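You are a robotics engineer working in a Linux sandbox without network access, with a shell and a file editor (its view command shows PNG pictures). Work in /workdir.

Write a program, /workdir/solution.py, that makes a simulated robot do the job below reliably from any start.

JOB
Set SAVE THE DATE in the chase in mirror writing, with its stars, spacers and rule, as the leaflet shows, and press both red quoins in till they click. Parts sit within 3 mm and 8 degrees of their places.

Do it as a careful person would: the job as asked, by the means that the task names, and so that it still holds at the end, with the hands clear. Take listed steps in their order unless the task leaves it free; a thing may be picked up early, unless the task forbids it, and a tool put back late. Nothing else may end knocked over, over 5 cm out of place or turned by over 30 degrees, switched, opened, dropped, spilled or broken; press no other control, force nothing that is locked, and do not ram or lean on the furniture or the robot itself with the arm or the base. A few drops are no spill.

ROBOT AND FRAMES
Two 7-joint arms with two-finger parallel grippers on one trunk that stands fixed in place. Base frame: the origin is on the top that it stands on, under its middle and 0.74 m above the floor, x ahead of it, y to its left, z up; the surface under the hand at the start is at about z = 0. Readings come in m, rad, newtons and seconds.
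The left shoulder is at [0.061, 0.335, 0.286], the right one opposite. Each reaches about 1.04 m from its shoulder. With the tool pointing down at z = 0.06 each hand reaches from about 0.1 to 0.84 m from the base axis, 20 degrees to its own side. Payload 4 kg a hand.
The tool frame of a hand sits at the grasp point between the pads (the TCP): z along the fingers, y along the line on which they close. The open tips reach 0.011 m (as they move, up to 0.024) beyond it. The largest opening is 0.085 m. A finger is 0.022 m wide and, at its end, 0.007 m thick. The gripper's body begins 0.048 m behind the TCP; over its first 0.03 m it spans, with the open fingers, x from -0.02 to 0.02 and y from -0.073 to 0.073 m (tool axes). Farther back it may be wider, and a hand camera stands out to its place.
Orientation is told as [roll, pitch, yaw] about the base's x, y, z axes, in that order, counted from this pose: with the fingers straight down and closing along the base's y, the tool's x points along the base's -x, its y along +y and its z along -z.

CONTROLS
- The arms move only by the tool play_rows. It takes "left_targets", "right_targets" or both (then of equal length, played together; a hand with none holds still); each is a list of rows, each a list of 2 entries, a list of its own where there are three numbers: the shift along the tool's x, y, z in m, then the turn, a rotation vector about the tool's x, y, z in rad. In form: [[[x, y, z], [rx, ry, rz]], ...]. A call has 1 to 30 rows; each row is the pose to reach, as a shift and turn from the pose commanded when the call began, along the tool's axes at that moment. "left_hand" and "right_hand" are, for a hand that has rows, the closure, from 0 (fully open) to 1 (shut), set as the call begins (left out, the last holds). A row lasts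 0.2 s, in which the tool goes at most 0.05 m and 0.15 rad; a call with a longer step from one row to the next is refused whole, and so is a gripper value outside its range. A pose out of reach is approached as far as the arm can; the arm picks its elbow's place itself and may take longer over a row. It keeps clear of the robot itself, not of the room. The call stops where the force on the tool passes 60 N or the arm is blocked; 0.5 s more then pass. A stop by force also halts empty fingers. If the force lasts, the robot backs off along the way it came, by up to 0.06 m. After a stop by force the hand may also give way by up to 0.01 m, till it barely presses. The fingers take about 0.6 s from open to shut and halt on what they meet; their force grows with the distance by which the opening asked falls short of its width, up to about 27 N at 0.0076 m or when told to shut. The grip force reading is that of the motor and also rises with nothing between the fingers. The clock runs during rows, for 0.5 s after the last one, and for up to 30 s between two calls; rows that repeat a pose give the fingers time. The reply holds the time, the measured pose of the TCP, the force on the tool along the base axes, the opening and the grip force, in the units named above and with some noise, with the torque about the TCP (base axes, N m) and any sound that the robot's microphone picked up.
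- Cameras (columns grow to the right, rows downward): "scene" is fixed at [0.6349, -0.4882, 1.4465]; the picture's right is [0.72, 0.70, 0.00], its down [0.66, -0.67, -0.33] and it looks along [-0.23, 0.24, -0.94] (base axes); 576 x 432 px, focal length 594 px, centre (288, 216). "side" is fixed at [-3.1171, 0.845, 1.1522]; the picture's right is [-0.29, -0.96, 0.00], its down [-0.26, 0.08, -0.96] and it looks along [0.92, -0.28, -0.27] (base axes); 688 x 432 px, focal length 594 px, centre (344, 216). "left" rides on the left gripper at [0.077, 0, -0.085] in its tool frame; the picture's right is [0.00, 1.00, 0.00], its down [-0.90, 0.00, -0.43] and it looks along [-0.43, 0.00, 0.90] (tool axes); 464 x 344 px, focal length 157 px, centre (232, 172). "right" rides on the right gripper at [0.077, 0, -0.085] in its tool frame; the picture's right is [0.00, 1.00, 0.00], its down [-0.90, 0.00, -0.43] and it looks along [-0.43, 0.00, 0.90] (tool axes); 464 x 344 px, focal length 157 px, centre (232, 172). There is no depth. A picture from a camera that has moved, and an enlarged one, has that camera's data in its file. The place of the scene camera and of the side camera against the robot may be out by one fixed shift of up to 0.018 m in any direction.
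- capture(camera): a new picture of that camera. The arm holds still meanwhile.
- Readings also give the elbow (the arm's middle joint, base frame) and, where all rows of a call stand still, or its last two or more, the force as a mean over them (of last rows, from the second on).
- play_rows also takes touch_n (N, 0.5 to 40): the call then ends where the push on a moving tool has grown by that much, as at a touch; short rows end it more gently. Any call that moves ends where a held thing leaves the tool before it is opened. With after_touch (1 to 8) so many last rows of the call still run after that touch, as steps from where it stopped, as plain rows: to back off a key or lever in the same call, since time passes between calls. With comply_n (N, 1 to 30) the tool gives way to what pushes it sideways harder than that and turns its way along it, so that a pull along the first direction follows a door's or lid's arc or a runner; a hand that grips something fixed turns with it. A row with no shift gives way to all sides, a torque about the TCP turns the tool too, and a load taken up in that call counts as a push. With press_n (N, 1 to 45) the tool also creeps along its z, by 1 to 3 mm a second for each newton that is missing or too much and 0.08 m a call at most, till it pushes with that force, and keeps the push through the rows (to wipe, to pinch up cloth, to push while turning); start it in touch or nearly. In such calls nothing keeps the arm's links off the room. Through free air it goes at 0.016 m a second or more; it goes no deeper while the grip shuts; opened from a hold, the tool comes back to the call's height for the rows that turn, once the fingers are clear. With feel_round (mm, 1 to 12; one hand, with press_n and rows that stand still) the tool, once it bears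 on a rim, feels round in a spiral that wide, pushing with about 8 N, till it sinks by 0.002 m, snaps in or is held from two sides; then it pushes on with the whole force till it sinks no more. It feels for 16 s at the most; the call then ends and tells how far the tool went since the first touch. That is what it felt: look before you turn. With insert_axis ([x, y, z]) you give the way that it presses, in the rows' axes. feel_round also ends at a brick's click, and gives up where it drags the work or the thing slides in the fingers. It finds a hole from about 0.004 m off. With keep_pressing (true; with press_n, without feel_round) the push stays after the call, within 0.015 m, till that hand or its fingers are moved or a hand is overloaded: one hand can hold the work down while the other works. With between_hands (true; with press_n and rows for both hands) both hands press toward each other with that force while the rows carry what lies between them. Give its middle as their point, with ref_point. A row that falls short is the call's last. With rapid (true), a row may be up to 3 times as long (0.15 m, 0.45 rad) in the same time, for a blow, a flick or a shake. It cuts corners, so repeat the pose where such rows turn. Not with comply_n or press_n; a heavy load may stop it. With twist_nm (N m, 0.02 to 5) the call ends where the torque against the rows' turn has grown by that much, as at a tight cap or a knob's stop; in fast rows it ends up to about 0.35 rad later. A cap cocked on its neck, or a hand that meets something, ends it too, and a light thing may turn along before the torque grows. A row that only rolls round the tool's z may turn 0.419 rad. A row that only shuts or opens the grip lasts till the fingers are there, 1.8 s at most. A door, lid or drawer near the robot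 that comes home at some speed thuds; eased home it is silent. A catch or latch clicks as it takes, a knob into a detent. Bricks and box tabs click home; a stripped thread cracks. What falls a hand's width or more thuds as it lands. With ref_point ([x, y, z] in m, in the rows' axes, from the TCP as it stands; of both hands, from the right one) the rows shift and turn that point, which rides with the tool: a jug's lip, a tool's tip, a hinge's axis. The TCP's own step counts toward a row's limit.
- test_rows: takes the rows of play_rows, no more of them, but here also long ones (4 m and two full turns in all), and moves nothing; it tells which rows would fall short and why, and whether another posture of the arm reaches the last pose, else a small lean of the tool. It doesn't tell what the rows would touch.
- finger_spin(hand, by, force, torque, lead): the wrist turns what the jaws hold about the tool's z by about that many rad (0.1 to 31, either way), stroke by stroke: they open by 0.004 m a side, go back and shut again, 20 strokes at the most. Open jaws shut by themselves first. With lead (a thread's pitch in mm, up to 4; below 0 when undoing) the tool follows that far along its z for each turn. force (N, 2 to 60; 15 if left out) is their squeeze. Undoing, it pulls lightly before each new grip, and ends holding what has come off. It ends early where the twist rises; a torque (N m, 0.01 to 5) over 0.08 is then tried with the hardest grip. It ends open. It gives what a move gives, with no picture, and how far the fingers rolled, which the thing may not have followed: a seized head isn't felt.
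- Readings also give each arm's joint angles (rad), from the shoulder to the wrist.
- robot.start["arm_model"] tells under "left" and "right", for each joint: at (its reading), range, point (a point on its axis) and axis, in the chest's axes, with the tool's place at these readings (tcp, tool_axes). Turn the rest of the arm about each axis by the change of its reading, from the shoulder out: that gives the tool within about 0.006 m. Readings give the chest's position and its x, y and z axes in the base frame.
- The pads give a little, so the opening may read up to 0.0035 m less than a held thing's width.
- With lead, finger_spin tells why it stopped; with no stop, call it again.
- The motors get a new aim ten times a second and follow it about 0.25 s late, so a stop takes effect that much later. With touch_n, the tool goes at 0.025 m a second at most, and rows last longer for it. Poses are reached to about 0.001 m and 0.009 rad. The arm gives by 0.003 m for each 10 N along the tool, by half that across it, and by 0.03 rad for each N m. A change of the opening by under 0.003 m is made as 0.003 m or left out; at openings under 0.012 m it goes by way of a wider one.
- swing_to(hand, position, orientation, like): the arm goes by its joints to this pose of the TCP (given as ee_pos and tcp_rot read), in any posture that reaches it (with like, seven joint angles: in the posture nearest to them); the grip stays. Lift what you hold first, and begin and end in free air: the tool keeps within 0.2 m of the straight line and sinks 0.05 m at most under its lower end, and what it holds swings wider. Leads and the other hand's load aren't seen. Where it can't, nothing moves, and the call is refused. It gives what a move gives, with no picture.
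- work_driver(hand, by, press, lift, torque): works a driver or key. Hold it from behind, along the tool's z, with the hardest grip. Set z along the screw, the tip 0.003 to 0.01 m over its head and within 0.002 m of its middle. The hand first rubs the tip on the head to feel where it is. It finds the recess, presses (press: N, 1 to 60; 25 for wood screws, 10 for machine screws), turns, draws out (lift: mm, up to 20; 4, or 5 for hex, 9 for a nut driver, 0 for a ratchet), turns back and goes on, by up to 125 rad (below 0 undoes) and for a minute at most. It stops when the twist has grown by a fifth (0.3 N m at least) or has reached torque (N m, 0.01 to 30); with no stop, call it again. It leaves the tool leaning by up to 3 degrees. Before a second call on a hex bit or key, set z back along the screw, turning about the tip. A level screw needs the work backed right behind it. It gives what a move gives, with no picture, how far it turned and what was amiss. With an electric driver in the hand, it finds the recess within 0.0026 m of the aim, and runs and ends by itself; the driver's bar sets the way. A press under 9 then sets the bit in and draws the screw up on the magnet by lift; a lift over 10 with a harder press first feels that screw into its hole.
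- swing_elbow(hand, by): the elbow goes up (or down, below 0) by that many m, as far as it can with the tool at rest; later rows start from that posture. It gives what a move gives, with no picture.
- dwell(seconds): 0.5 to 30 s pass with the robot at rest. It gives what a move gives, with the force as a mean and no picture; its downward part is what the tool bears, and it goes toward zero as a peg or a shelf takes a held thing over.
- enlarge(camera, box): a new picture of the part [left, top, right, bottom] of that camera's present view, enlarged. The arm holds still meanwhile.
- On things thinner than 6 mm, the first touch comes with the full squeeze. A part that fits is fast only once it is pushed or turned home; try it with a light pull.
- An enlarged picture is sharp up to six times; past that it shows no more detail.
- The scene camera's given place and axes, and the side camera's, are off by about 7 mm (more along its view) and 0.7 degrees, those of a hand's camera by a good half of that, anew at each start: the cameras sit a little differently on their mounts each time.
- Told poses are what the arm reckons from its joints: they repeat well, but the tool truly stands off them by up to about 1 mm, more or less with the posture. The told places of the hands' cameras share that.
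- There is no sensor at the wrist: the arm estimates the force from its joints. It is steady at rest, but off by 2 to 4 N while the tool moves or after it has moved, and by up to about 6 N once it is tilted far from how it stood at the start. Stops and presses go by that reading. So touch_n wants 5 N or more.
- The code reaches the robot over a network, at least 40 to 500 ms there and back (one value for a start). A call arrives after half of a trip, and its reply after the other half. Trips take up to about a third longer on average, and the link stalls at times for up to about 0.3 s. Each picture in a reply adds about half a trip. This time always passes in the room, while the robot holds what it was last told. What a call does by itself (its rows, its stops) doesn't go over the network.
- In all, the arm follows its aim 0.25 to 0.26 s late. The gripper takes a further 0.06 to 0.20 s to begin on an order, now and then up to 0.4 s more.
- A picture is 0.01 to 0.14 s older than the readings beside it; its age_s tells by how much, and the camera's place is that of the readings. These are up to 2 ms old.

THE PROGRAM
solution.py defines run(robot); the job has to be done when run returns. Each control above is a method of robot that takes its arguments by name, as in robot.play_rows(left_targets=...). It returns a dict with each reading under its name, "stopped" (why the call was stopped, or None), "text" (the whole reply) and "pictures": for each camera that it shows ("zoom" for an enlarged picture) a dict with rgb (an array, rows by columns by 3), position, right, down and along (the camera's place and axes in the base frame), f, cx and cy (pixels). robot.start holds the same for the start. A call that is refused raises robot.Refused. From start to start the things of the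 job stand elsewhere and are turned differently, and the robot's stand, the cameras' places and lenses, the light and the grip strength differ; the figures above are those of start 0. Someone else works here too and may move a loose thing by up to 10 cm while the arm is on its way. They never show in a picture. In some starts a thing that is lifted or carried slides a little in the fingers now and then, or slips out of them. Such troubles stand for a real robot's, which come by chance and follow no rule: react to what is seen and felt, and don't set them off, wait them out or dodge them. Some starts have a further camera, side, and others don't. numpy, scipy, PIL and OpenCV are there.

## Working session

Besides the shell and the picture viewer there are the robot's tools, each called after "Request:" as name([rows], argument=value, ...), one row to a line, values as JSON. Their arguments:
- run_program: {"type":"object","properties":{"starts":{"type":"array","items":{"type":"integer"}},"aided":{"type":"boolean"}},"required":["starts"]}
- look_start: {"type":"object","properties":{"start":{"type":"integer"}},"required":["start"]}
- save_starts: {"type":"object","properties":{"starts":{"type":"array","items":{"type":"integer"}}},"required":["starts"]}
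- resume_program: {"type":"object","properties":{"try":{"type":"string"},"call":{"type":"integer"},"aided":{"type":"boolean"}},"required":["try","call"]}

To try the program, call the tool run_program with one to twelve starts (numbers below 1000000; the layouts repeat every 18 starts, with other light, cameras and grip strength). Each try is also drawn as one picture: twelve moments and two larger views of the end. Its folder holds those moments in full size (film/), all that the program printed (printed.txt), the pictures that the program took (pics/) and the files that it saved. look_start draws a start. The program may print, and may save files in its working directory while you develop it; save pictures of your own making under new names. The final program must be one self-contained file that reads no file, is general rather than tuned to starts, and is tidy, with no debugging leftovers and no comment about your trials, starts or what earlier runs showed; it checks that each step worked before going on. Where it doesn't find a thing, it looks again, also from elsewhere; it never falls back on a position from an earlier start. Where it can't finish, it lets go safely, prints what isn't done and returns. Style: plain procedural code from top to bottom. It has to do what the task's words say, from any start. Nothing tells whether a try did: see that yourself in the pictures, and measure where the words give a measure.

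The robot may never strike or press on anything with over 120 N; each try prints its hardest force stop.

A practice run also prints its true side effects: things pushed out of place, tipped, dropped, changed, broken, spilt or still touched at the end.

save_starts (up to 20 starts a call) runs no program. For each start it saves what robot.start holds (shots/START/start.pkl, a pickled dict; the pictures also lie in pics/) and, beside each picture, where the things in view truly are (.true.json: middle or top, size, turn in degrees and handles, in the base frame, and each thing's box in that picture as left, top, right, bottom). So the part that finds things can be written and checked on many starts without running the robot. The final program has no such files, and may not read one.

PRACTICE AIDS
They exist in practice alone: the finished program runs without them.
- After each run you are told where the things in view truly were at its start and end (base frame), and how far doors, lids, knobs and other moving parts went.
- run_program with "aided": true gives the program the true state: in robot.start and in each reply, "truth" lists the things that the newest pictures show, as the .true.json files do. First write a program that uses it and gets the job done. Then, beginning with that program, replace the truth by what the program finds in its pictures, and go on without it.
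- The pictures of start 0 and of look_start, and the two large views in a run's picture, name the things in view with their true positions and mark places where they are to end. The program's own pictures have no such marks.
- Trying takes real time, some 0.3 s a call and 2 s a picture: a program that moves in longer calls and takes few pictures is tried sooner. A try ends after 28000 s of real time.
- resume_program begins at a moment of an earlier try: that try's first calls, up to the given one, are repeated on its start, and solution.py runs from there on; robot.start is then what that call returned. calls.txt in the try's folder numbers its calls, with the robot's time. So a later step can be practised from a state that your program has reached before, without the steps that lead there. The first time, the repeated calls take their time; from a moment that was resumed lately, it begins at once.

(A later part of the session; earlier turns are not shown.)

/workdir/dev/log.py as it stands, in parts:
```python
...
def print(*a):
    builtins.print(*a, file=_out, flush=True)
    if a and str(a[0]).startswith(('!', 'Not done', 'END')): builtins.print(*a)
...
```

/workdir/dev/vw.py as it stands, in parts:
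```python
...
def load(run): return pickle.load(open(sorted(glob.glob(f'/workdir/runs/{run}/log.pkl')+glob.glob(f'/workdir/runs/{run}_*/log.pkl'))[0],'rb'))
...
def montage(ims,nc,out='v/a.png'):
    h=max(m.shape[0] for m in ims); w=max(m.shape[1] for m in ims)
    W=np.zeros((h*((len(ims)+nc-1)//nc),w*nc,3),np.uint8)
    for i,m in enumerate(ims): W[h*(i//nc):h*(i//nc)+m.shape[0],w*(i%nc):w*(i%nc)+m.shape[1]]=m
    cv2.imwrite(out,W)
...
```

```bash
cd /workdir; cat src/e_plan.py src/f_job.py
```

```text
# ---------------------------------------------------------------------------------- planning

def forme():
    """The places in the chase, in the order in which the leaflet fills them."""
    z = CHANNEL_FLOOR + BODY - CHASE_TOP
    places, quoins = [], []
    for y, kinds in ROWS:
        x = CHANNEL_END
        for kind in kinds:
            places.append(SimpleNamespace(kind=kind, pose=pose((x - WIDTH[kind] / 2, y, z))))
            x -= WIDTH[kind]
        quoins.append(SimpleNamespace(kind="quoin", pose=pose(((x - CHANNEL_END) / 2, y, z))))
    return places + [SimpleNamespace(kind="rule", pose=pose((0, 0, z)))] + quoins


def lifted(place):
    """The pose of a part at the height at which it is carried."""
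    return raised(place, CARRY_HEIGHT + BODY - place[2, 3])


def grasp_pose(kind, turn, lean):
    """The tool's pose in the frame of a part, with the pads kept back from its leading face."""
    length, across = (DEPTH[kind], WIDTH[kind]) if turn % np.pi else (WIDTH[kind], DEPTH[kind])
    tool = tool_pose((0, 0, PAD * abs(math.sin(lean)) - BITE), turn, lean) @ pose((0, 0, -TIP))
    if not turn % np.pi:
        lead = PAD * math.cos(lean) + BITE * max(math.tan(lean * math.cos(turn)), 0)
        tool[0, 3] += min(length / 2 - 0.001 - lead, 0)
    return tool, across


def effort(world, hand, place, grasp):
    """How awkward it is for a hand to hold a part at a pose, and above it."""
    return max(burden(world, hand, place @ grasp), strain(hand, lifted(place) @ grasp))


def finger_room(world, part, grasp, across):
    """The gap between the opened fingers and the nearest other part."""
    tips = part.pose @ grasp @ pose((0, 0, TIP))
    fingers = apply(tips, [(x, side * (across / 2 + y), 0) for x in np.linspace(-PAD, PAD, 5)
                           for side in (-1, 1) for y in np.linspace(0, FINGER_SLACK + 0.008, 4)])
    gaps = [0.01]
    for other in world.loose:
        if 0.005 < apart(other.pose, part.pose) < 0.1:
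            beyond = np.abs(apply(np.linalg.inv(other.pose), fingers)[:, :2]) - [WIDTH[other.kind] / 2, DEPTH[other.kind] / 2]
            gaps.append(beyond.max(axis=1).min())
    return min(gaps)


def grips(world, part, turns, leans):
    """The ways in which either hand can pick up a part, cheapest first."""
    options = []
    for hand, turn, lean in product(SIDE, turns, leans):
        grasp, across = grasp_pose(part.kind, turn, lean)
        cost = effort(world, hand, part.pose, grasp) + 8 * abs(lean) + 0.2 * (hand != world.hand)
        if cost < np.inf:
            room = finger_room(world, part, grasp, across)
            cost += 500 * max(0.003 - room, 0) + 10 * (room < 0.0007) - 4 * on_chase(world.chase, part.pose[:3, 3])
            cost += 3 * sum(hand == old.hand and turn == old.turn and abs(lean - old.lean) < 0.12
                            and apart(part.pose, old.pose) < 0.01 for old in world.failed)
            options.append(SimpleNamespace(hand=hand, turn=turn, lean=lean, grasp=grasp, across=across,
                                           cost=cost, kind=part.kind, pose=part.pose, spot=None))
    return sorted(options, key=lambda grip: grip.cost)


def direct_grips(world, part, target):
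    """The ways to carry a part straight to its place, cheapest first."""
    options = grips(world, part, (0, np.pi), np.linspace(-0.35, 0.35, 15))
    for grip in options:
        grip.cost += effort(world, grip.hand, target, grip.grasp)
    return sorted((grip for grip in options if grip.cost < np.inf), key=lambda grip: grip.cost)


def free_spots(world, kind, near):
    """Poses in which a part can be stood on the table or in a tray, the nearest first."""
    radius = max(WIDTH[kind] / 2 + 0.015, 0.036)
    points = [point + [0, 0, z + BODY] for z, room in world.floors.items()
              for point in MAP_POINTS[::5, ::5][room[::5, ::5] > radius]]
    points = [point for point in points if math.dist(point[:2], world.chase[:2, 3]) > 0.125 + radius
              and all(math.dist(point[:2], part.pose[:2, 3]) > radius + WIDTH[part.kind] / 2 + 0.006
                      for part in world.loose)]
    points.sort(key=lambda point: math.dist(point[:2], near[:2]))
    return [pose(point, yaw) for point in points[::max(len(points) // 80, 1)] for yaw in np.arange(8) * np.pi / 4]


def relay_grips(world, part, target):
    """The ways to carry a part to a free spot from which it can be taken to its place."""
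    turns = (0, np.pi) if part.kind == "rule" else np.arange(4) * np.pi / 2
    firsts = grips(world, part, turns, np.linspace(-0.6, 0.6, 13))[:3]
    seconds = grips(world, SimpleNamespace(kind=part.kind, pose=target), (0, np.pi), np.linspace(-0.35, 0.35, 15))[:4]
    options = []
    for spot in free_spots(world, part.kind, target[:3, 3]) if seconds else []:
        onward = min(effort(world, grip.hand, spot, grip.grasp) + 8 * abs(grip.lean) for grip in seconds)
        for grip in firsts if onward < np.inf else []:
            cost = grip.cost + effort(world, grip.hand, spot, grip.grasp) + onward + 3 + apart(spot, part.pose)
            options.append(SimpleNamespace(**vars(grip) | {"cost": cost, "spot": spot}))
    return [grip for grip in options if grip.cost < np.inf]


def choose_grip(world, place):
    """Which loose part is to fill a place, and how to take it."""
    target = world.chase @ place.pose
    parts = [part for part in world.loose if part.kind == place.kind]
    options = []
    for plan in (direct_grips, relay_grips):
        if min((grip.cost for grip in options), default=np.inf) > 5:
            for part, flip in product(parts, [np.eye(4)] + [HALF_TURN] * (place.kind in PLAIN)):
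                kept, part.pose = part.pose, part.pose @ flip
                options += plan(world, part, target)
                part.pose = kept
    if not options:
        raise Stuck(f"there is no way to bring the {place.kind} to its place")
    return min(options, key=lambda grip: grip.cost)


def pressing_pose(world, home):
    """The hand and the pose in which its shut fingertips rest on a quoin, clear of the type."""
    options = []
    for hand, turn, lean in product(SIDE, np.arange(4) * np.pi / 2, np.linspace(-0.35, 0.35, 15)):
        tips = tool_pose((0, 0, 0), turn, lean)
        points = apply(tips, np.c_[rectangle(2 * PAD, 0.014), np.zeros(4)])
        lowest = points[points[:, 2] < points[:, 2].min() + 0.001].mean(axis=0)
        grasp = pose(-lowest - [max((points - lowest)[:, 0].max() - 0.0055, 0), 0, 0]) @ tips @ pose((0, 0, -TIP))
        change = 1 if hand != world.hand else 0.2 * abs(twist(hand, home @ grasp) - twist(hand, tool_of(world)))
        options.append((effort(world, hand, home, grasp) + 15 * abs(lean) + change, hand, home @ grasp))
    return min(options, key=lambda option: option[0])[1:]


# ---------------------------------------------------------------------------------- handling

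def sight(world, kind, expected):
    """Looks closely for a loose part where it is expected. Gives its pose, or None."""
    if kind == "rule":
        view = look(world, corners(expected, 0.16, 0.06))
        rough = find_rule(view, expected[:2, 3], (0.24, 0.24))
        found, support = (None, 0) if rough is None else fit_rule(view, rough)
        seen = [SimpleNamespace(kind="rule", pose=found)] if support > 0.5 else []
    else:
        seen = find_blocks(look(world, corners(expected, 0.06, 0.06)), expected[:3, 3], 0.04, world.chase)
    stale = [part for part in world.loose if apart(part.pose, expected) < 0.005]
    remember(world, seen)
    world.loose = [part for part in world.loose if all(part is not old for old in stale)]
    for part in seen:
        if part.kind == kind and apart(part.pose, expected) < 0.03:
            reverse = kind in SYMMETRIC and part.pose[:2, 0] @ expected[:2, 0] < 0
            return part.pose @ HALF_TURN if reverse else part.pose
    return None


def take(world, grip):
    """Picks up a part, after a last look at it."""
    travel(world, grip.hand, lifted(grip.pose) @ grip.grasp, opening=grip.across + 2 * FINGER_SLACK)
    found = sight(world, grip.kind, grip.pose)
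    if found is None:
        world.mirages.append((grip.kind, grip.pose))
        raise Mishap(f"the {grip.kind} is not where it was")
    print(f"  seen {grip.kind} off {np.round((np.linalg.inv(grip.pose) @ found)[:3, 3] * 1000, 1)} turn {np.degrees(wrap(heading(found) - heading(grip.pose))):.1f}")  #D
    if apart(found, grip.pose) > 0.015 or abs(wrap(heading(found) - heading(grip.pose))) > 0.15:
        raise Mishap(f"the {grip.kind} has moved")
    if apart(found, grip.pose) > 0.003:
        move(world, lifted(found) @ grip.grasp)
    goal = found @ grip.grasp
    if feel(world, goal, 9) or tool_of(world)[2, 3] > goal[2, 3] + 0.003:
        move(world, lifted(found) @ grip.grasp, 0.015)
        raise Mishap(f"the fingers met something above the {grip.kind}")
    width = set_fingers(world, 0)
    print(f"  gripped {width} err {np.round(np.array(row(goal, tool_of(world))) * 1000, 1).tolist()}")  #D
    world.held = SimpleNamespace(kind=grip.kind, across=grip.across, pose=np.linalg.inv(tool_of(world)) @ found)
    world.held.pose[1, 3] = np.median(world.centres[grip.hand] or 0)
    if not is_holding(world):
        raise Mishap(f"the fingers did not close on the {grip.kind}")
    forget(world, found)
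    move(world, lifted(found) @ grip.grasp, 0.015)


def is_holding(world):
    return world.held is not None and -0.005 < reading(world, "grip_width") - world.held.across < 0.002


def locate_chase(world):
    """Measures where the chase is, from higher up if it is not seen where it was."""
    def fitted(guess):
        view = look(world, corners(guess, *np.add(CHASE_SIZE, 0.02)))
        return view, fit(view, "chase", guess, reaches=(0.008, 0.004, 0.002, 0.001))[0]

    view, found = fitted(world.chase)
    print(f"  chase off {np.round((np.linalg.inv(world.chase) @ found)[:2, 3] * 1000, 2)} turn {np.degrees(wrap(heading(found) - heading(world.chase))):.2f}")  #D
    if not shows_chase(view, found):
        start = tool_of(world)
        move(world, above(world, world.hand, start), 0.03)
        found = find_chase(look(world))
        print(f"! chase doubted {None if found is None else np.round(row(world.chase, found), 4).tolist()}")  #D
        if found is None:
            raise Mishap("the chase is not to be seen")
        world.chase = found
        move(world, start, 0.03)
        found = fitted(found)[1]
    world.chase = found


def locate_held(world):
    """Measures how the part sits in the fingers, where it may have sunk and tilted."""
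    held, centres = world.held, world.centres[world.hand]
    expected = tool_of(world) @ held.pose
    if held.kind == "rule":
        found, support = fit_rule(look(world, corners(expected, 0.15, 0.02)), expected)
    else:
        view = look(world, corners(raised(expected, -0.003), 0.04, 0.04))
        starts = [raised(expected, -sunk) @ pose((0, aside, 0)) for sunk in np.arange(-0.0015, 0.007, 0.0015)
                  for aside in ((0,) if centres else (-0.001, 0, 0.001))]
        found, support = max((fit(view, held.kind, start, (1, 2, 5), (0.001, 0.0007)) for start in starts),
                             key=lambda result: result[1])
        if held.kind not in PLAIN:
            tilted, more = fit(view, held.kind, found, (0, 1, 2, 4, 5))
            print(f"  tilted {np.round(np.array(row(expected, tilted)) * 1000, 1).tolist()} support {more:.2f}")  #D
            if more > support + 0.08 and abs(row(found, tilted)[1][1]) > 0.06:
                found, support = tilted, more
    print(f"  held {np.round(np.array(row(expected, found)) * 1000, 1).tolist()} support {support:.2f} in tool y {(np.linalg.inv(tool_of(world)) @ found)[1, 3] * 1000:.2f}")  #D
    if not is_holding(world) or (support < 0.4 and held.kind not in PLAIN):
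        raise Mishap(f"the {held.kind} is not seen in the fingers")
    if support >= 0.4:
        held.pose = np.linalg.inv(tool_of(world)) @ found
        if held.kind not in PLAIN:
            centres.append(held.pose[1, 3])
        held.pose[1, 3] = np.median(centres[-3:] or held.pose[1, 3])


def holding_at(world, place):
    """The tool pose that has the held part at a pose."""
    return place @ np.linalg.inv(world.held.pose)


def held_error(world, place):
    return np.array(row(place, tool_of(world) @ world.held.pose))


def let_go(world):
    """Opens the fingers a little and lifts them off the part."""
    held, world.held = world.held, None
    set_fingers(world, held.across + 0.008)
    move(world, raised(tool_of(world), 0.04), 0.02)


def lower(world, entry, seated):
    """Lowers the held part into the chase till it is no higher than seated above its place.
    Where it catches on the rim, it is tried a little to either side."""
    for aside in (0, 0.001, -0.001, 0.002, -0.002):
        aim = entry @ pose((0, aside, 0))
        mouth = raised(aim, CHASE_TOP - CHANNEL_FLOOR + 0.003)
        if feel(world, holding_at(world, mouth), 9) and held_error(world, mouth)[0, 2] > 0.002:
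            raise Mishap(f"something is in the way of the {world.held.kind}")
        print(f"  mouth {np.round(held_error(world, mouth) * 1000, 1).tolist()}")  #D
        touched = feel(world, holding_at(world, raised(aim, -0.005)), 7, 0.002)
        for _ in range(3):
            height = held_error(world, entry)[0, 2]
            print(f"  down {touched} {np.round(held_error(world, entry) * 1000, 1).tolist()} F {reading(world, 'wrist_force')}")  #D
            if not is_holding(world):
                raise Mishap(f"the {world.held.kind} has left the fingers")
            if height < seated:
                return
            touched = feel(world, raised(tool_of(world), -height - 0.005), 11, 0.002)
            if held_error(world, entry)[0, 2] > max(height - 0.0005, seated):
                print(f"  stays {np.round(held_error(world, entry) * 1000, 1).tolist()}")  #D
                break
        move(world, raised(tool_of(world), CHASE_TOP - CHANNEL_FLOOR + 0.003 - held_error(world, entry)[0, 2]))
    raise Mishap(f"the {world.held.kind} does not go in")


def put(world, place):
    """Sets the held part into the chase, a little short of its place, and slides it home."""
    slides = place.kind not in ("rule", "quoin")
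    gap = pose((-0.004 * slides, 0, 0))
    for _ in range(3):
        former = world.chase
        travel(world, world.hand, holding_at(world, lifted(former @ place.pose @ gap)), 0.03)
        locate_chase(world)
        if apart(former @ place.pose, world.chase @ place.pose) < 0.008:
            break
    locate_held(world)
    world.clicked = False
    home = world.chase @ place.pose
    lower(world, home @ gap, 0.0075 if place.kind == "quoin" else 0.004)
    if slides:
        start = raised(tool_of(world), 0.001)
        goal = pose(home[:3, 0] * (0.001 - held_error(world, home)[0, 0])) @ start
        touched = play(world, [start] + glide(world.hand, start, goal, 0.0015), touch_n=9)
        print(f"  slid {touched is not None} {np.round(held_error(world, home) * 1000, 1).tolist()} F {reading(world, 'wrist_force')}")  #D
    let_go(world)


def stands_at(view, kind, home):
    """Whether the view shows a part in its place."""
    found, support = fit_rule(view, home) if kind == "rule" else fit(view, kind, home)
    print(f"  check {kind} {np.round(np.array(row(home, found)) * 1000, 1).tolist()} support {support:.2f}")  #D
    shift, turn = np.abs(row(home, found))
    return support > (0.35 if kind in SYMMETRIC else 0.5) and shift.max() < 0.0025 and turn[2] < 0.1


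def check(world, place):
    """Looks whether a part stands in its place, a second time from higher up if need be."""
    for rise in (0, 0.04):
        if rise:
            move(world, within_reach(world.hand, raised(tool_of(world), rise), 0.01), opening=0.06)
            locate_chase(world)
        home = world.chase @ place.pose
        if stands_at(look(world, corners(home, WIDTH[place.kind] + 0.035, 0.05)), place.kind, home):
            return
    world.lost = place.kind
    raise Mishap(f"the {place.kind} is not seen in its place")


def press(world, place):
    """Presses a quoin in with the shut fingertips, harder each time, till it clicks."""
    hand, goal = pressing_pose(world, world.chase @ place.pose)
    if hand != world.hand:
        travel(world, hand, raised(goal, 0.04), opening=0.04)
        locate_chase(world)
        hand, goal = pressing_pose(world, world.chase @ place.pose)
    travel(world, hand, raised(goal, 0.04), opening=0)
    for force in (22, 30, 38):
        move(world, raised(goal, 0.01))
        heights = [*np.arange(0.008, -0.0005 * force - 0.006, -0.0015), -0.01, 0.01]
        play(world, [raised(goal, height) for height in heights], touch_n=force, after_touch=2)
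        print(f"  press {force} z {(tool_of(world)[2, 3] - goal[2, 3]) * 1000:.1f} clicked {world.clicked}")  #D
        if world.clicked:
            break
    move(world, raised(goal, 0.03))
    set_fingers(world, 0.04)
    if not world.clicked:
        raise Mishap("the quoin does not click")


def set_down(world, spot):
    """Stands the held part on a free spot."""
    kind = world.held.kind
    travel(world, world.hand, holding_at(world, lifted(spot)), 0.03)
    feel(world, holding_at(world, raised(spot, -0.005)), 7)
    if held_error(world, spot)[0, 2] > 0.008:
        world.loose.append(SimpleNamespace(kind="O", pose=spot))
        raise Mishap("the spot is not free")
    let_go(world)
    remember(world, [SimpleNamespace(kind=kind, pose=spot)])


def recover(world):
    """After a mishap: frees the hand, then looks at the ground where it happened."""
    point = apply(tool_of(world), (0, 0, TIP))
    if world.blocked:
        unblock(world)
    if is_holding(world):
        move(world, raised(tool_of(world), max(0.085 - tool_of(world)[2, 3], 0)), 0.015)
        grasp = np.linalg.inv(world.held.pose)
        set_down(world, min(free_spots(world, world.held.kind, point),
                            key=lambda spot: effort(world, world.hand, spot, grasp) + math.dist(spot[:3, 3], point)))
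        return
    if world.held is not None:
        world.lost, world.held = world.held.kind, None
    if tool_of(world)[2, 3] < 0.06:
        set_fingers(world, max(reading(world, "grip_width") + 0.008, 0.02))
        move(world, raised(tool_of(world), 0.06 - point[2]), 0.015)
    scan(world, point)


def fill(world, place):
    """Brings a part of the right kind to a place, trying afresh after each mishap."""
    mishap = None
    for _ in range(10):
        try:
            if mishap:
                recover(world)
            mishap = None
            search(world, place.kind, tool_of(world)[:3, 3])
            grip = choose_grip(world, place)
            print(f"{place.kind}: {grip.hand} cost {grip.cost:.2f} lean {grip.lean:.2f} turn {grip.turn:.1f} relay {grip.spot is not None} clock {world.readings['clock']}")  #D
            world.failed.append(grip)
            take(world, grip)
            if grip.spot is not None:
                set_down(world, grip.spot)
                continue
            put(world, place)
            if place.kind == "quoin":
                press(world, place)
            check(world, place)
            world.done.append(place)
            world.failed, world.mirages, world.lost = [], [], None
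            return
        except Mishap as reason:
            print(f"! mishap at {world.readings['clock']}: {reason}")  #D
            mishap = reason
    raise Stuck(f"the {place.kind} cannot be set")


def review(world):
    """Looks over the forme from above. Gives the places that are not filled as they should be."""
    doubtful = world.done
    for x in (0.04, -0.04, 0):
        for view in look_down(world, apply(world.chase, (x, 0, 0)), 0.15, 0.21) if doubtful else []:
            chase = fit(view, "chase", world.chase, reaches=(0.004, 0.002, 0.001))[0]
            doubtful = [place for place in doubtful if not stands_at(view, place.kind, chase @ place.pose)]
    return doubtful


def withdraw(world):
    """Puts down what is still held and takes the hands clear of the work."""
    for _ in range(3):
        with suppress(Mishap, Stuck, world.robot.Refused):
            if is_holding(world):
                recover(world)
            if world.hand is not None:
                move(world, raised(tool_of(world), max(0.1 - tool_of(world)[2, 3], 0)), 0.015)
            park(world)
            return


def new_world(robot):
    world = SimpleNamespace(robot=robot, hand=None, held=None, lost=None, chase=None, room=None, clicked=False, blocked=False,
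                            tools={}, cameras={}, trays=[], loose=[], done=[], failed=[], mirages=[],
                            centres={hand: [] for hand in SIDE},
                            parking={hand: (0.35, 0.25 * side, 0.48) for hand, side in SIDE.items()})
    note(world, robot.start)
    for hand in SIDE:
        camera = make_view(robot.start["pictures"][hand], np.eye(4), 1)
        camera.on_tool = np.linalg.inv(world.tools[hand]) @ camera.told
        camera.size = np.array(camera.rgb.shape[1::-1])
        camera.mount, camera.gains = np.eye(4), 1
        world.cameras[hand] = camera
    return world


def run(robot):
    world = new_world(robot)
    places, amiss = forme(), []
    try:
        raise_hands(world)
        survey(world)
        for place in places:
            fill(world, place)
        amiss = review(world)
    except (Mishap, Stuck, robot.Refused) as reason:
        print(f"Not done, or not checked: {reason}")
    withdraw(world)
    for place in amiss + places[len(world.done):]:
        print(f"Not done: the {place.kind} at {np.round(place.pose[:2, 3], 3)} in the chase")
```

```bash
cd /workdir; cat dev/build.py dev/log.py dev/vw.py dev/x_drop.py dev/ed.py dev/t7.py; nproc; free -g
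```

```text
import sys,glob,re
s=''.join(open(f).read() for f in sorted(glob.glob('/workdir/src/[a-z]_*.py'))).replace('@@GLYPHS@@',open('/workdir/dev/glyphs.txt').read())
open('/workdir/dev/sol.py','w').write(s.rstrip()+'\n')
if len(sys.argv)>1:
    if 'clean' in sys.argv: s=''.join(l for l in s.splitlines(True) if not l.rstrip().endswith('#D'))
    extra=''.join(open(f).read() for f in sys.argv[1:] if f!='clean')
    open('/workdir/solution.py','w').write(s.rstrip()+'\n'+extra)


import pickle, sys, time, traceback, builtins
_LOG = []
_out = open('log.txt', 'w')
def print(*a):
    builtins.print(*a, file=_out, flush=True)
    if a and str(a[0]).startswith(('!', 'Not done', 'END')): builtins.print(*a)
_look, _run = look, run
def look(world, points=None):
    v = _look(world, points)
    c = world.cameras[world.hand]
    _LOG.append(dict(tag=sys._getframe(1).f_code.co_name, h=world.hand, told=v.told, pose=v.pose, f=v.f, centre=v.centre, gains=c.gains,
                     jpg=cv2.imencode('.png', np.round(v.rgb / c.gains).astype(np.uint8))[1], tool=tool_of(world), chase=world.chase,
                     held=world.held and dict(vars(world.held)), points=points, done=len(world.done)))
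    print(f"    [pic {len(_LOG) - 1} {_LOG[-1]['tag']}]")
    return v
def run(robot):
    t = time.time()
    try:
        _run(robot)
    except Exception:
        print('!', traceback.format_exc()[-900:])
    pickle.dump(_LOG, open('log.pkl', 'wb'))
    print('END real', round(time.time() - t), 'pictures', len(_LOG))
"python3 dev/vw.py run regex ncols scale [out]"
import sys,pickle,re,cv2,glob,numpy as np
from types import SimpleNamespace
def load(run): return pickle.load(open(sorted(glob.glob(f'/workdir/runs/{run}/log.pkl')+glob.glob(f'/workdir/runs/{run}_*/log.pkl'))[0],'rb'))
def view(e): return SimpleNamespace(told=e['told'],pose=e['pose'],f=e['f'],centre=e['centre'],shades={},rgb=(cv2.imdecode(e['jpg'],1)*e['gains']).astype(np.float32))
def montage(ims,nc,out='v/a.png'):
    h=max(m.shape[0] for m in ims); w=max(m.shape[1] for m in ims)
    W=np.zeros((h*((len(ims)+nc-1)//nc),w*nc,3),np.uint8)
    for i,m in enumerate(ims): W[h*(i//nc):h*(i//nc)+m.shape[0],w*(i%nc):w*(i%nc)+m.shape[1]]=m
    cv2.imwrite(out,W)
if __name__=='__main__':
    L=load(sys.argv[1]); pat=sys.argv[2]; nc=int(sys.argv[3]); sc=float(sys.argv[4]); ims=[]
    for i,e in enumerate(L):
        if re.fullmatch(pat,e['tag']) or re.fullmatch(pat,str(i)):
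            m=cv2.resize(np.ascontiguousarray(cv2.imdecode(e['jpg'],1)[...,::-1]),None,fx=sc,fy=sc,interpolation=cv2.INTER_AREA if sc<1 else cv2.INTER_CUBIC)
            cv2.putText(m,f"{i} {e['tag']}",(3,14),0,0.5,(0,255,0),1); ims.append(m)
    montage(ims,nc,*sys.argv[5:])

def _run(robot):
    world = new_world(robot)
    raise_hands(world)
    survey(world)
    rng = np.random.default_rng(int(abs(world.chase[0, 3]) * 1e5))
    for place in forme()[:4]:
        fill(world, place)
    data, used = [], []
    first = [p for p in world.loose if p.kind in PLAIN]; rest = [p for p in world.loose if p.kind not in PLAIN]
    rng.shuffle(first); rng.shuffle(rest)
    for part in [x for pair in zip(first[:4] + rest[:1], rest[1:]) for x in pair]:
        try:
            if all(part is not p for p in world.loose):
                near = [p for p in world.loose if p.kind == part.kind and apart(p.pose, part.pose) < 0.02]
                if not near: continue
                part = near[0]
            if any(math.dist(u[:2], part.pose[:2, 3]) < 0.05 for u in used): continue
            grip = grips(world, part, (0, np.pi), [0.0])[0]
            take(world, grip)
            for _ in range(3000):
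                mode = rng.choice(['block', 'rim', 'chase', 'any'], p=[0.3, 0.2, 0.35, 0.15])
                if mode == 'block': p = rng.choice(world.loose).pose[:3, 3] + rng.normal(0, 0.012, 3)
                elif mode == 'chase': p = apply(world.chase, rng.uniform(-1, 1, 3) * [0.11, 0.075, 0])
                elif mode == 'rim':
                    c = MAP_POINTS[np.abs(world.floors[TRAY_FLOOR] + 0.004) < 0.003]; p = c[rng.integers(len(c))]
                else: p = np.array([rng.uniform(0.15, 0.5), rng.uniform(-0.4, 0.4), 0])
                lean = rng.choice([0, 0, rng.uniform(-0.45, 0.8)])
                tool = facing(world.hand, (p[0], p[1], 0.06), rng.uniform(-2, 2), lean) @ pose((0, 0, -TIP))
                if part.kind == 'rule': tool = raised(facing(world.hand, (p[0], p[1], 0.085), rng.uniform(-2, 2), 0, rng.uniform(-0.4, 0.4)), 0)
                if burden(world, world.hand, tool) < 0.3 and room_at(world, p) > 0.1 and all(math.dist(u[:2], p[:2]) > 0.09 for u in used): break
            else:
                recover(world); continue
            travel(world, world.hand, tool, 0.03)
            set_fingers(world, 0.05); world.held = None
            used.append(p)
            guess = p + rng.normal(0, 0.012, 3)
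            move(world, raised(tool_of(world), 0.04))
            n = len(_LOG)
            scan(world, guess)
            look_round(world, guess, *((0.19, 0.25) if part.kind == 'rule' else (0.12, 0.15)))
            truth = robot.capture(camera=world.hand).get('truth')
            data.append(dict(kind=part.kind, guess=guess, mode=mode, pics=list(range(n, len(_LOG))), truth=truth, loose=[(q.kind, q.pose) for q in world.loose],
                             done=[(q.kind, q.pose) for q in world.done], chase=world.chase))
            pickle.dump((data, world.room, world.floors, [(t.middle, t.area) for t in world.trays]), open('drops.pkl', 'wb'))
        except (Mishap, IndexError) as m:
            print('! x', m)
            with suppress(Mishap): recover(world)
    withdraw(world)
import re
def sub(path, old, new, count=1):
    path='/workdir/src/'+path
    s=open(path).read()
    assert old in s, (path, old)
    open(path,'w').write(s.replace(old,new,count))
def cut(path,name,new):
    path='/workdir/src/'+path
    s=open(path).read()
    m=re.search(r'^def '+name+r'\(.*?(?=^def |^@|^# ---|^[A-Z_]+ = |\Z)',s,re.S|re.M); assert m,name
    open(path,'w').write(s[:m.start()]+(new.lstrip('\n')+'\n\n' if new.strip() else '')+s[m.end():])
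import sys,pickle,time; sys.path.insert(0,'dev')
from sol import *
from vw import *
def overlay(v,kind,place,sc=2,im=None,col=(0,255,0)):
    if im is None:
        im=np.ascontiguousarray(np.clip(v.rgb,0,255).astype(np.uint8)[...,::-1]); im=cv2.resize(im,None,fx=sc,fy=sc,interpolation=cv2.INTER_CUBIC)
    for n,p,t in outline(kind):
        for q in (project(v,apply(place,p))+.5)*sc-.5: cv2.circle(im,tuple(np.round(q*16).astype(int)),14,col,-1,cv2.LINE_AA,4)
    return im
if __name__=='__main__':
  ims=[]
  for run,ids in (('010_start1',(21,35,43)),('010_start10',(37,45,49))):
    L=load(run)
    for i in ids:
        e=L[i]; v=view(e); k=e['held']['kind']; P=e['tool']@e['held']['pose']
        p,s=fit(v,k,P); p6,s=fit(v,k,p,(0,1,2,4,5))
        ims.append(overlay(v,k,p6,1.5,overlay(v,k,P,1.5,col=(0,0,255)))[:400,130:570])
  montage(ims,3,'v/b.png')
2
               total        used        free      shared  buff/cache   available
Mem:               3           0           3           0           0           3
Swap:              0           0           0
```

```bash
cd /workdir; python3 dev/build.py; cat > dev/dr.py <<'E'
import sys,pickle; sys.path.insert(0,'/workdir/dev')
from vw import *
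def drops():
    out=[]
    for s in (19,22,27,30,35):
        run=f'016_start{s}'; L=load(run); data,room,floors,trays=pickle.load(open(f'/workdir/runs/{run}/drops.pkl','rb'))
        for d in data:
            d.update(run=run,entries=[L[i] for i in d['pics']],room=room,floors=floors,trays=trays); out.append(d)
    return out
if __name__=='__main__':
    D=drops()
    for i,d in enumerate(D): print(i,d['run'],d['kind'],d['mode'],np.round(d['guess'],3),d['pics'],[e['tag'] for e in d['entries']], None if d['truth'] is None else len(d['truth']))
    print(D[0]['truth'])
E
python3 dev/dr.py | cut -c1-1500
```

```text
0 016_start19 spacer any [ 0.349 -0.238  0.006] [34, 35, 36, 37, 38] ['look_from', 'look_from', 'look_from', 'look_from', 'look_from'] 16
1 016_start19 H block [ 0.37 -0.34  0.01] [40, 41, 42, 43, 44] ['look_from', 'look_from', 'look_from', 'look_from', 'look_from'] 16
2 016_start19 A chase [ 0.39  -0.007  0.019] [46, 47, 48, 49, 50] ['look_from', 'look_from', 'look_from', 'look_from', 'look_from'] 16
3 016_start19 quoin chase [0.27  0.027 0.032] [52, 53, 54, 55, 56] ['look_from', 'look_from', 'look_from', 'look_from', 'look_from'] 16
4 016_start19 star chase [ 0.288 -0.096  0.007] [58, 59, 60, 61, 62] ['look_from', 'look_from', 'look_from', 'look_from', 'look_from'] 16
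5 016_start19 spacer rim [0.336 0.349 0.012] [64, 65, 66, 67, 68] ['look_from', 'look_from', 'look_from', 'look_from', 'look_from'] 16
6 016_start19 O block [0.298 0.132 0.065] [70, 71, 72, 73, 74] ['look_from', 'look_from', 'look_from', 'look_from', 'look_from'] 16
7 016_start19 R rim [ 0.38   0.116 -0.001] [76, 77, 78, 79, 80] ['look_from', 'look_from', 'look_from', 'look_from', 'look_from'] 16
8 016_start22 H chase [ 0.319 -0.136  0.02 ] [33, 34, 35, 36, 37] ['look_from', 'look_from', 'look_from', 'look_from', 'look_from'] 16
9 016_start22 spacer chase [0.206 0.018 0.004] [39, 40, 41, 42, 43] ['look_from', 'look_from', 'look_from', 'look_from', 'look_from'] 16
10 016_start22 E chase [ 0.357 -0.052  0.004] [45, 46, 47, 48, 49] ['look_from', 'look_from', 'look_from', 'look_from', 'look_from'] 16
11 016_start22 star rim [ 0.305 -0.459 -0.029] [51, 52, 53, 54, 55] ['look_from', 'look_from', 'look_from', 'look_from', 'look_from'] 16
12 016_start22 quoin rim [ 0.405 -0.266 -0.005] [57, 58, 59, 60, 61] ['look_from', 'look_from', 'look_from', 'look_from', 'look_from'] 16
13 016_start22 T rim [0.347 0.18  0.018] [63, 64, 65, 66, 67] ['look_from', 'look_from', 'look_from', 'look_from', 'look_from'] 16
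14 016_start27 spacer block [0.326 0.276 0.048] [32, 33, 34, 35, 36] ['look_from', 'look_from', 'look_from', 'look_from', 'look_from'] 16
15 016_start27 N chase [ 0.287 -0.015  0.014] [38, 39, 40, 41, 42] ['look_from', 'look_from', 'look_from', 'look_from', 'look_from'] 16
16 016_start27 spacer chase [ 0.187 -0.073  0.022] [46, 47, 48, 49, 50] ['look_from', 'look_from', 'look_from', 'look_from', 'look_from'] 16
17 016_start27 H block [ 0.31  -0.281  0.022] [52, 53, 54, 55, 56] ['look_from', 'look_from', 'look_from', 'look_from', 'look_from'] 16
18 016_start27 spacer any [ 0.505  0.359 -0.009] [58, 59, 60, 61, 62] ['look_from', 'look_from', 'look_from', 'look_from', 'look_from'] 16
19 016_start27 E rim [ 0.332  0.151 -0.011] [64, 65, 66, 67, 68] ['look_from', 'look_from', 'look_from', 'look_from', 'look_from'] 16
20 016_start27 star any [ 0.349 -0.185  0.004] [70, 71, 72, 73, 74] ['look_from', 'look_from', 'look_from', 'look_from', 'look_from'] 16
21 016_start30 spacer block [0.342 0.236 0.018] [32, 33, 34, 35, 36] ['look_from', 'look_from', 'look_from', 'look_from', 'look_from'] 16
22 016_start30 spacer chase [0.311 0.04  0.005] [39, 40, 41, 42, 43] ['look_from', 'look_from', 'look_from', 'look_from', 'look_from'] 16
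23 016_start30 R block [ 0.363 -0.277  0.057] [45, 46, 47, 48, 49] ['look_from', 'look_from', 'look_from', 'look_from', 'look_from'] 16
24 016_start30 rule block [ 0.217 -0.364  0.036] [51, 52, 53, 54, 55] ['look_from', 'look_from', 'look_from', 'look_from', 'look_from'] 16
25 016_start30 quoin chase [0.39  0.125 0.03 ] [58, 59, 60, 61, 62] ['look_from', 'look_from', 'look_from', 'look_from', 'look_from'] 16
26 016_start30 N block [ 0.336 -0.179  0.035] [64, 65, 66, 67, 68] ['look_from', 'look_from', 'look_from', 'look_from', 'look_from'] 16
27 016_start30 H chase [ 0.353 -0.08  -0.002] [70, 71, 72, 73, 74] ['look_from', 'look_from', 'look_from', 'look_from', 'look_from'] 16
28 016_start35 rule any [ 0.325 -0.062 -0.005] [34, 35, 36, 37, 38] ['look_from', 'look_from', 'look_from', 'look_from', 'look_from'] 16
29 016_start35 A block [0.262 0.344 0.018] [40, 41, 42, 43, 44] ['look_from', 'look_from', 'look_from', 'look_from', 'look_from'] 16
30 016_start35 spacer chase [ 0.426 -0.006  0.015] [46, 47, 48, 49, 50] ['look_from', 'look_from', 'look_from', 'look_from', 'look_from'] 16
31 016_start35 T block [0.24  0.206 0.013] [54, 55, 56, 57, 58] ['look_from', 'look_from', 'look_from', 'look_from', 'look_from'] 16
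32 016_start35 quoin chase [ 0.412 -0.09   0.014] [60, 61, 62, 63, 64] ['look_from', 'look_from', 'look_from', 'look_from', 'look_from'] 16
33 016_start35 D chase [0.351 0.068 0.014] [66, 67, 68, 69, 70] ['look_from', 'look_from', 'look_from', 'look_from', 'look_from'] 16
34 016_start35 R rim [ 0.404 -0.494 -0.005] [72, 73, 74, 75, 76] ['look_from', 'look_from', 'look_from', 'look_from', 'look_from'] 16
[{'name': 'type chase', 'centre': [0.327, -0.04, 0.009], 'size': [0.21, 0.144, 0.018], 'yaw': -169.0, 'tilt': 0, 'foot_top_z': [0.0, 0.018]}, {'name': 'letter s block', 'centre': [0.254, -0.096, 0.02], 'size': [0.016, 0.025, 0.023], 'yaw': -169.0, 'tilt': 0, 'foot_top_z': [0.008, 0.031]}, {'name': 'letter a block', 'centre': [0.26, 0.252, 0.017], 'size': [0.023, 0.025, 0.023], 'yaw': -68.0, 'tilt': 0, 'foot_top_z': [0.005, 0.028]}, {'name': 'letter v block', 'centre': [0.295, -0.088, 0.02], 'size': [0.023, 0.025, 0.023], 'yaw': -169.0, 'tilt': 0, 'foot_top_z': [0.008, 0.031]}, {'name': 'letter e block', 'centre': [0.317, -0.084, 0.02], 'size': [0.02, 0.025, 0.023], 'yaw': -169.0, 'tilt': 0, 'foot_top_z': [0.008, 0.031]}, {'name': 'spacer block', 'centre': [0.337, -0.191, 0.015], 'size': [0.016, 0.025, 0.02], 'yaw': -80.0, 'tilt': 0, 'foot_top_z': [0.005, 0.026]}, {'name': 'letter t block', 'centre': [0.404, -0.306, 0.017], 'size': [0.021, 0.025, 0.023], 'yaw': -95.0, 'tilt': 0, 'foot_top_z': [0.005, 0.028]}, {'name': 'letter h block', 'centre': [0.405, -0.364, 0.017], 'size': [0.024, 0.025, 0.023], 'yaw': -89.0, 'tilt': 0, 'foot_top_z': [0.005, 0.028]}, {'name': 'letter e block', 'centre': [0.47, -0.305, 0.017], 'size': [0.02, 0.025, 0.023], 'yaw': -90.0, 'tilt': 0, 'foot_top_z': [0.005, 0.028]}, {'name': 'spacer block', 'centre': [0.337, -0.241, 0.015], 'size': [0.016, 0.025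, 0.02], 'yaw': -140.0, 'tilt': 0, 'foot_top_z': [0.005, 0.026]}, {'name': 'star block', 'centre': [0.
```

```bash
cd /workdir; cat > dev/dr2.py <<'E'
from dr import *
D=drops()
for lo in (0,18):
    ims=[]
    for i,d in enumerate(D[lo:lo+18],lo):
        for e in (d['entries'][1],d['entries'][3]):
            m=np.ascontiguousarray(cv2.imdecode(e['jpg'],1)[...,::-1]); m=cv2.resize(m,None,fx=.7,fy=.7,interpolation=cv2.INTER_AREA)
            cv2.putText(m,f"{i} {d['kind']}",(3,14),0,0.5,(0,255,0),1); ims.append(m)
    montage(ims,6,f'/workdir/v/d{lo}.png')
for i,d in enumerate(D):
    print(i,d['kind'],[(t['name'],t['centre'],t['tilt']) for t in d['truth'] if t['tilt']>0 and np.linalg.norm(np.array(t['centre'][:2])-d['guess'][:2])<0.09])
E
cd dev; python3 dr2.py
```

```text
0 spacer []
1 H []
2 A []
3 quoin []
4 star []
5 spacer []
6 O []
7 R []
8 H []
9 spacer []
10 E [('letter e block', [0.359, -0.088, 0.028], 90)]
11 star []
12 quoin []
13 T [('letter t block', [0.345, 0.162, 0.021], 18)]
14 spacer []
15 N []
16 spacer []
17 H []
18 spacer []
19 E []
20 star [('letter h block', [0.295, -0.245, 0.018], 90), ('star block', [0.406, -0.193, 0.011], 90)]
21 spacer []
22 spacer []
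23 R []
24 rule []
25 quoin []
26 N []
27 H [('letter h block', [0.34, -0.104, 0.019], 77)]
28 rule []
29 A [('letter a block', [0.273, 0.353, 0.018], 90)]
30 spacer [('spacer block', [0.4, -0.032, 0.02], 53)]
31 T []
32 quoin [('spacer block', [0.4, -0.032, 0.02], 53)]
33 D []
34 R []
```

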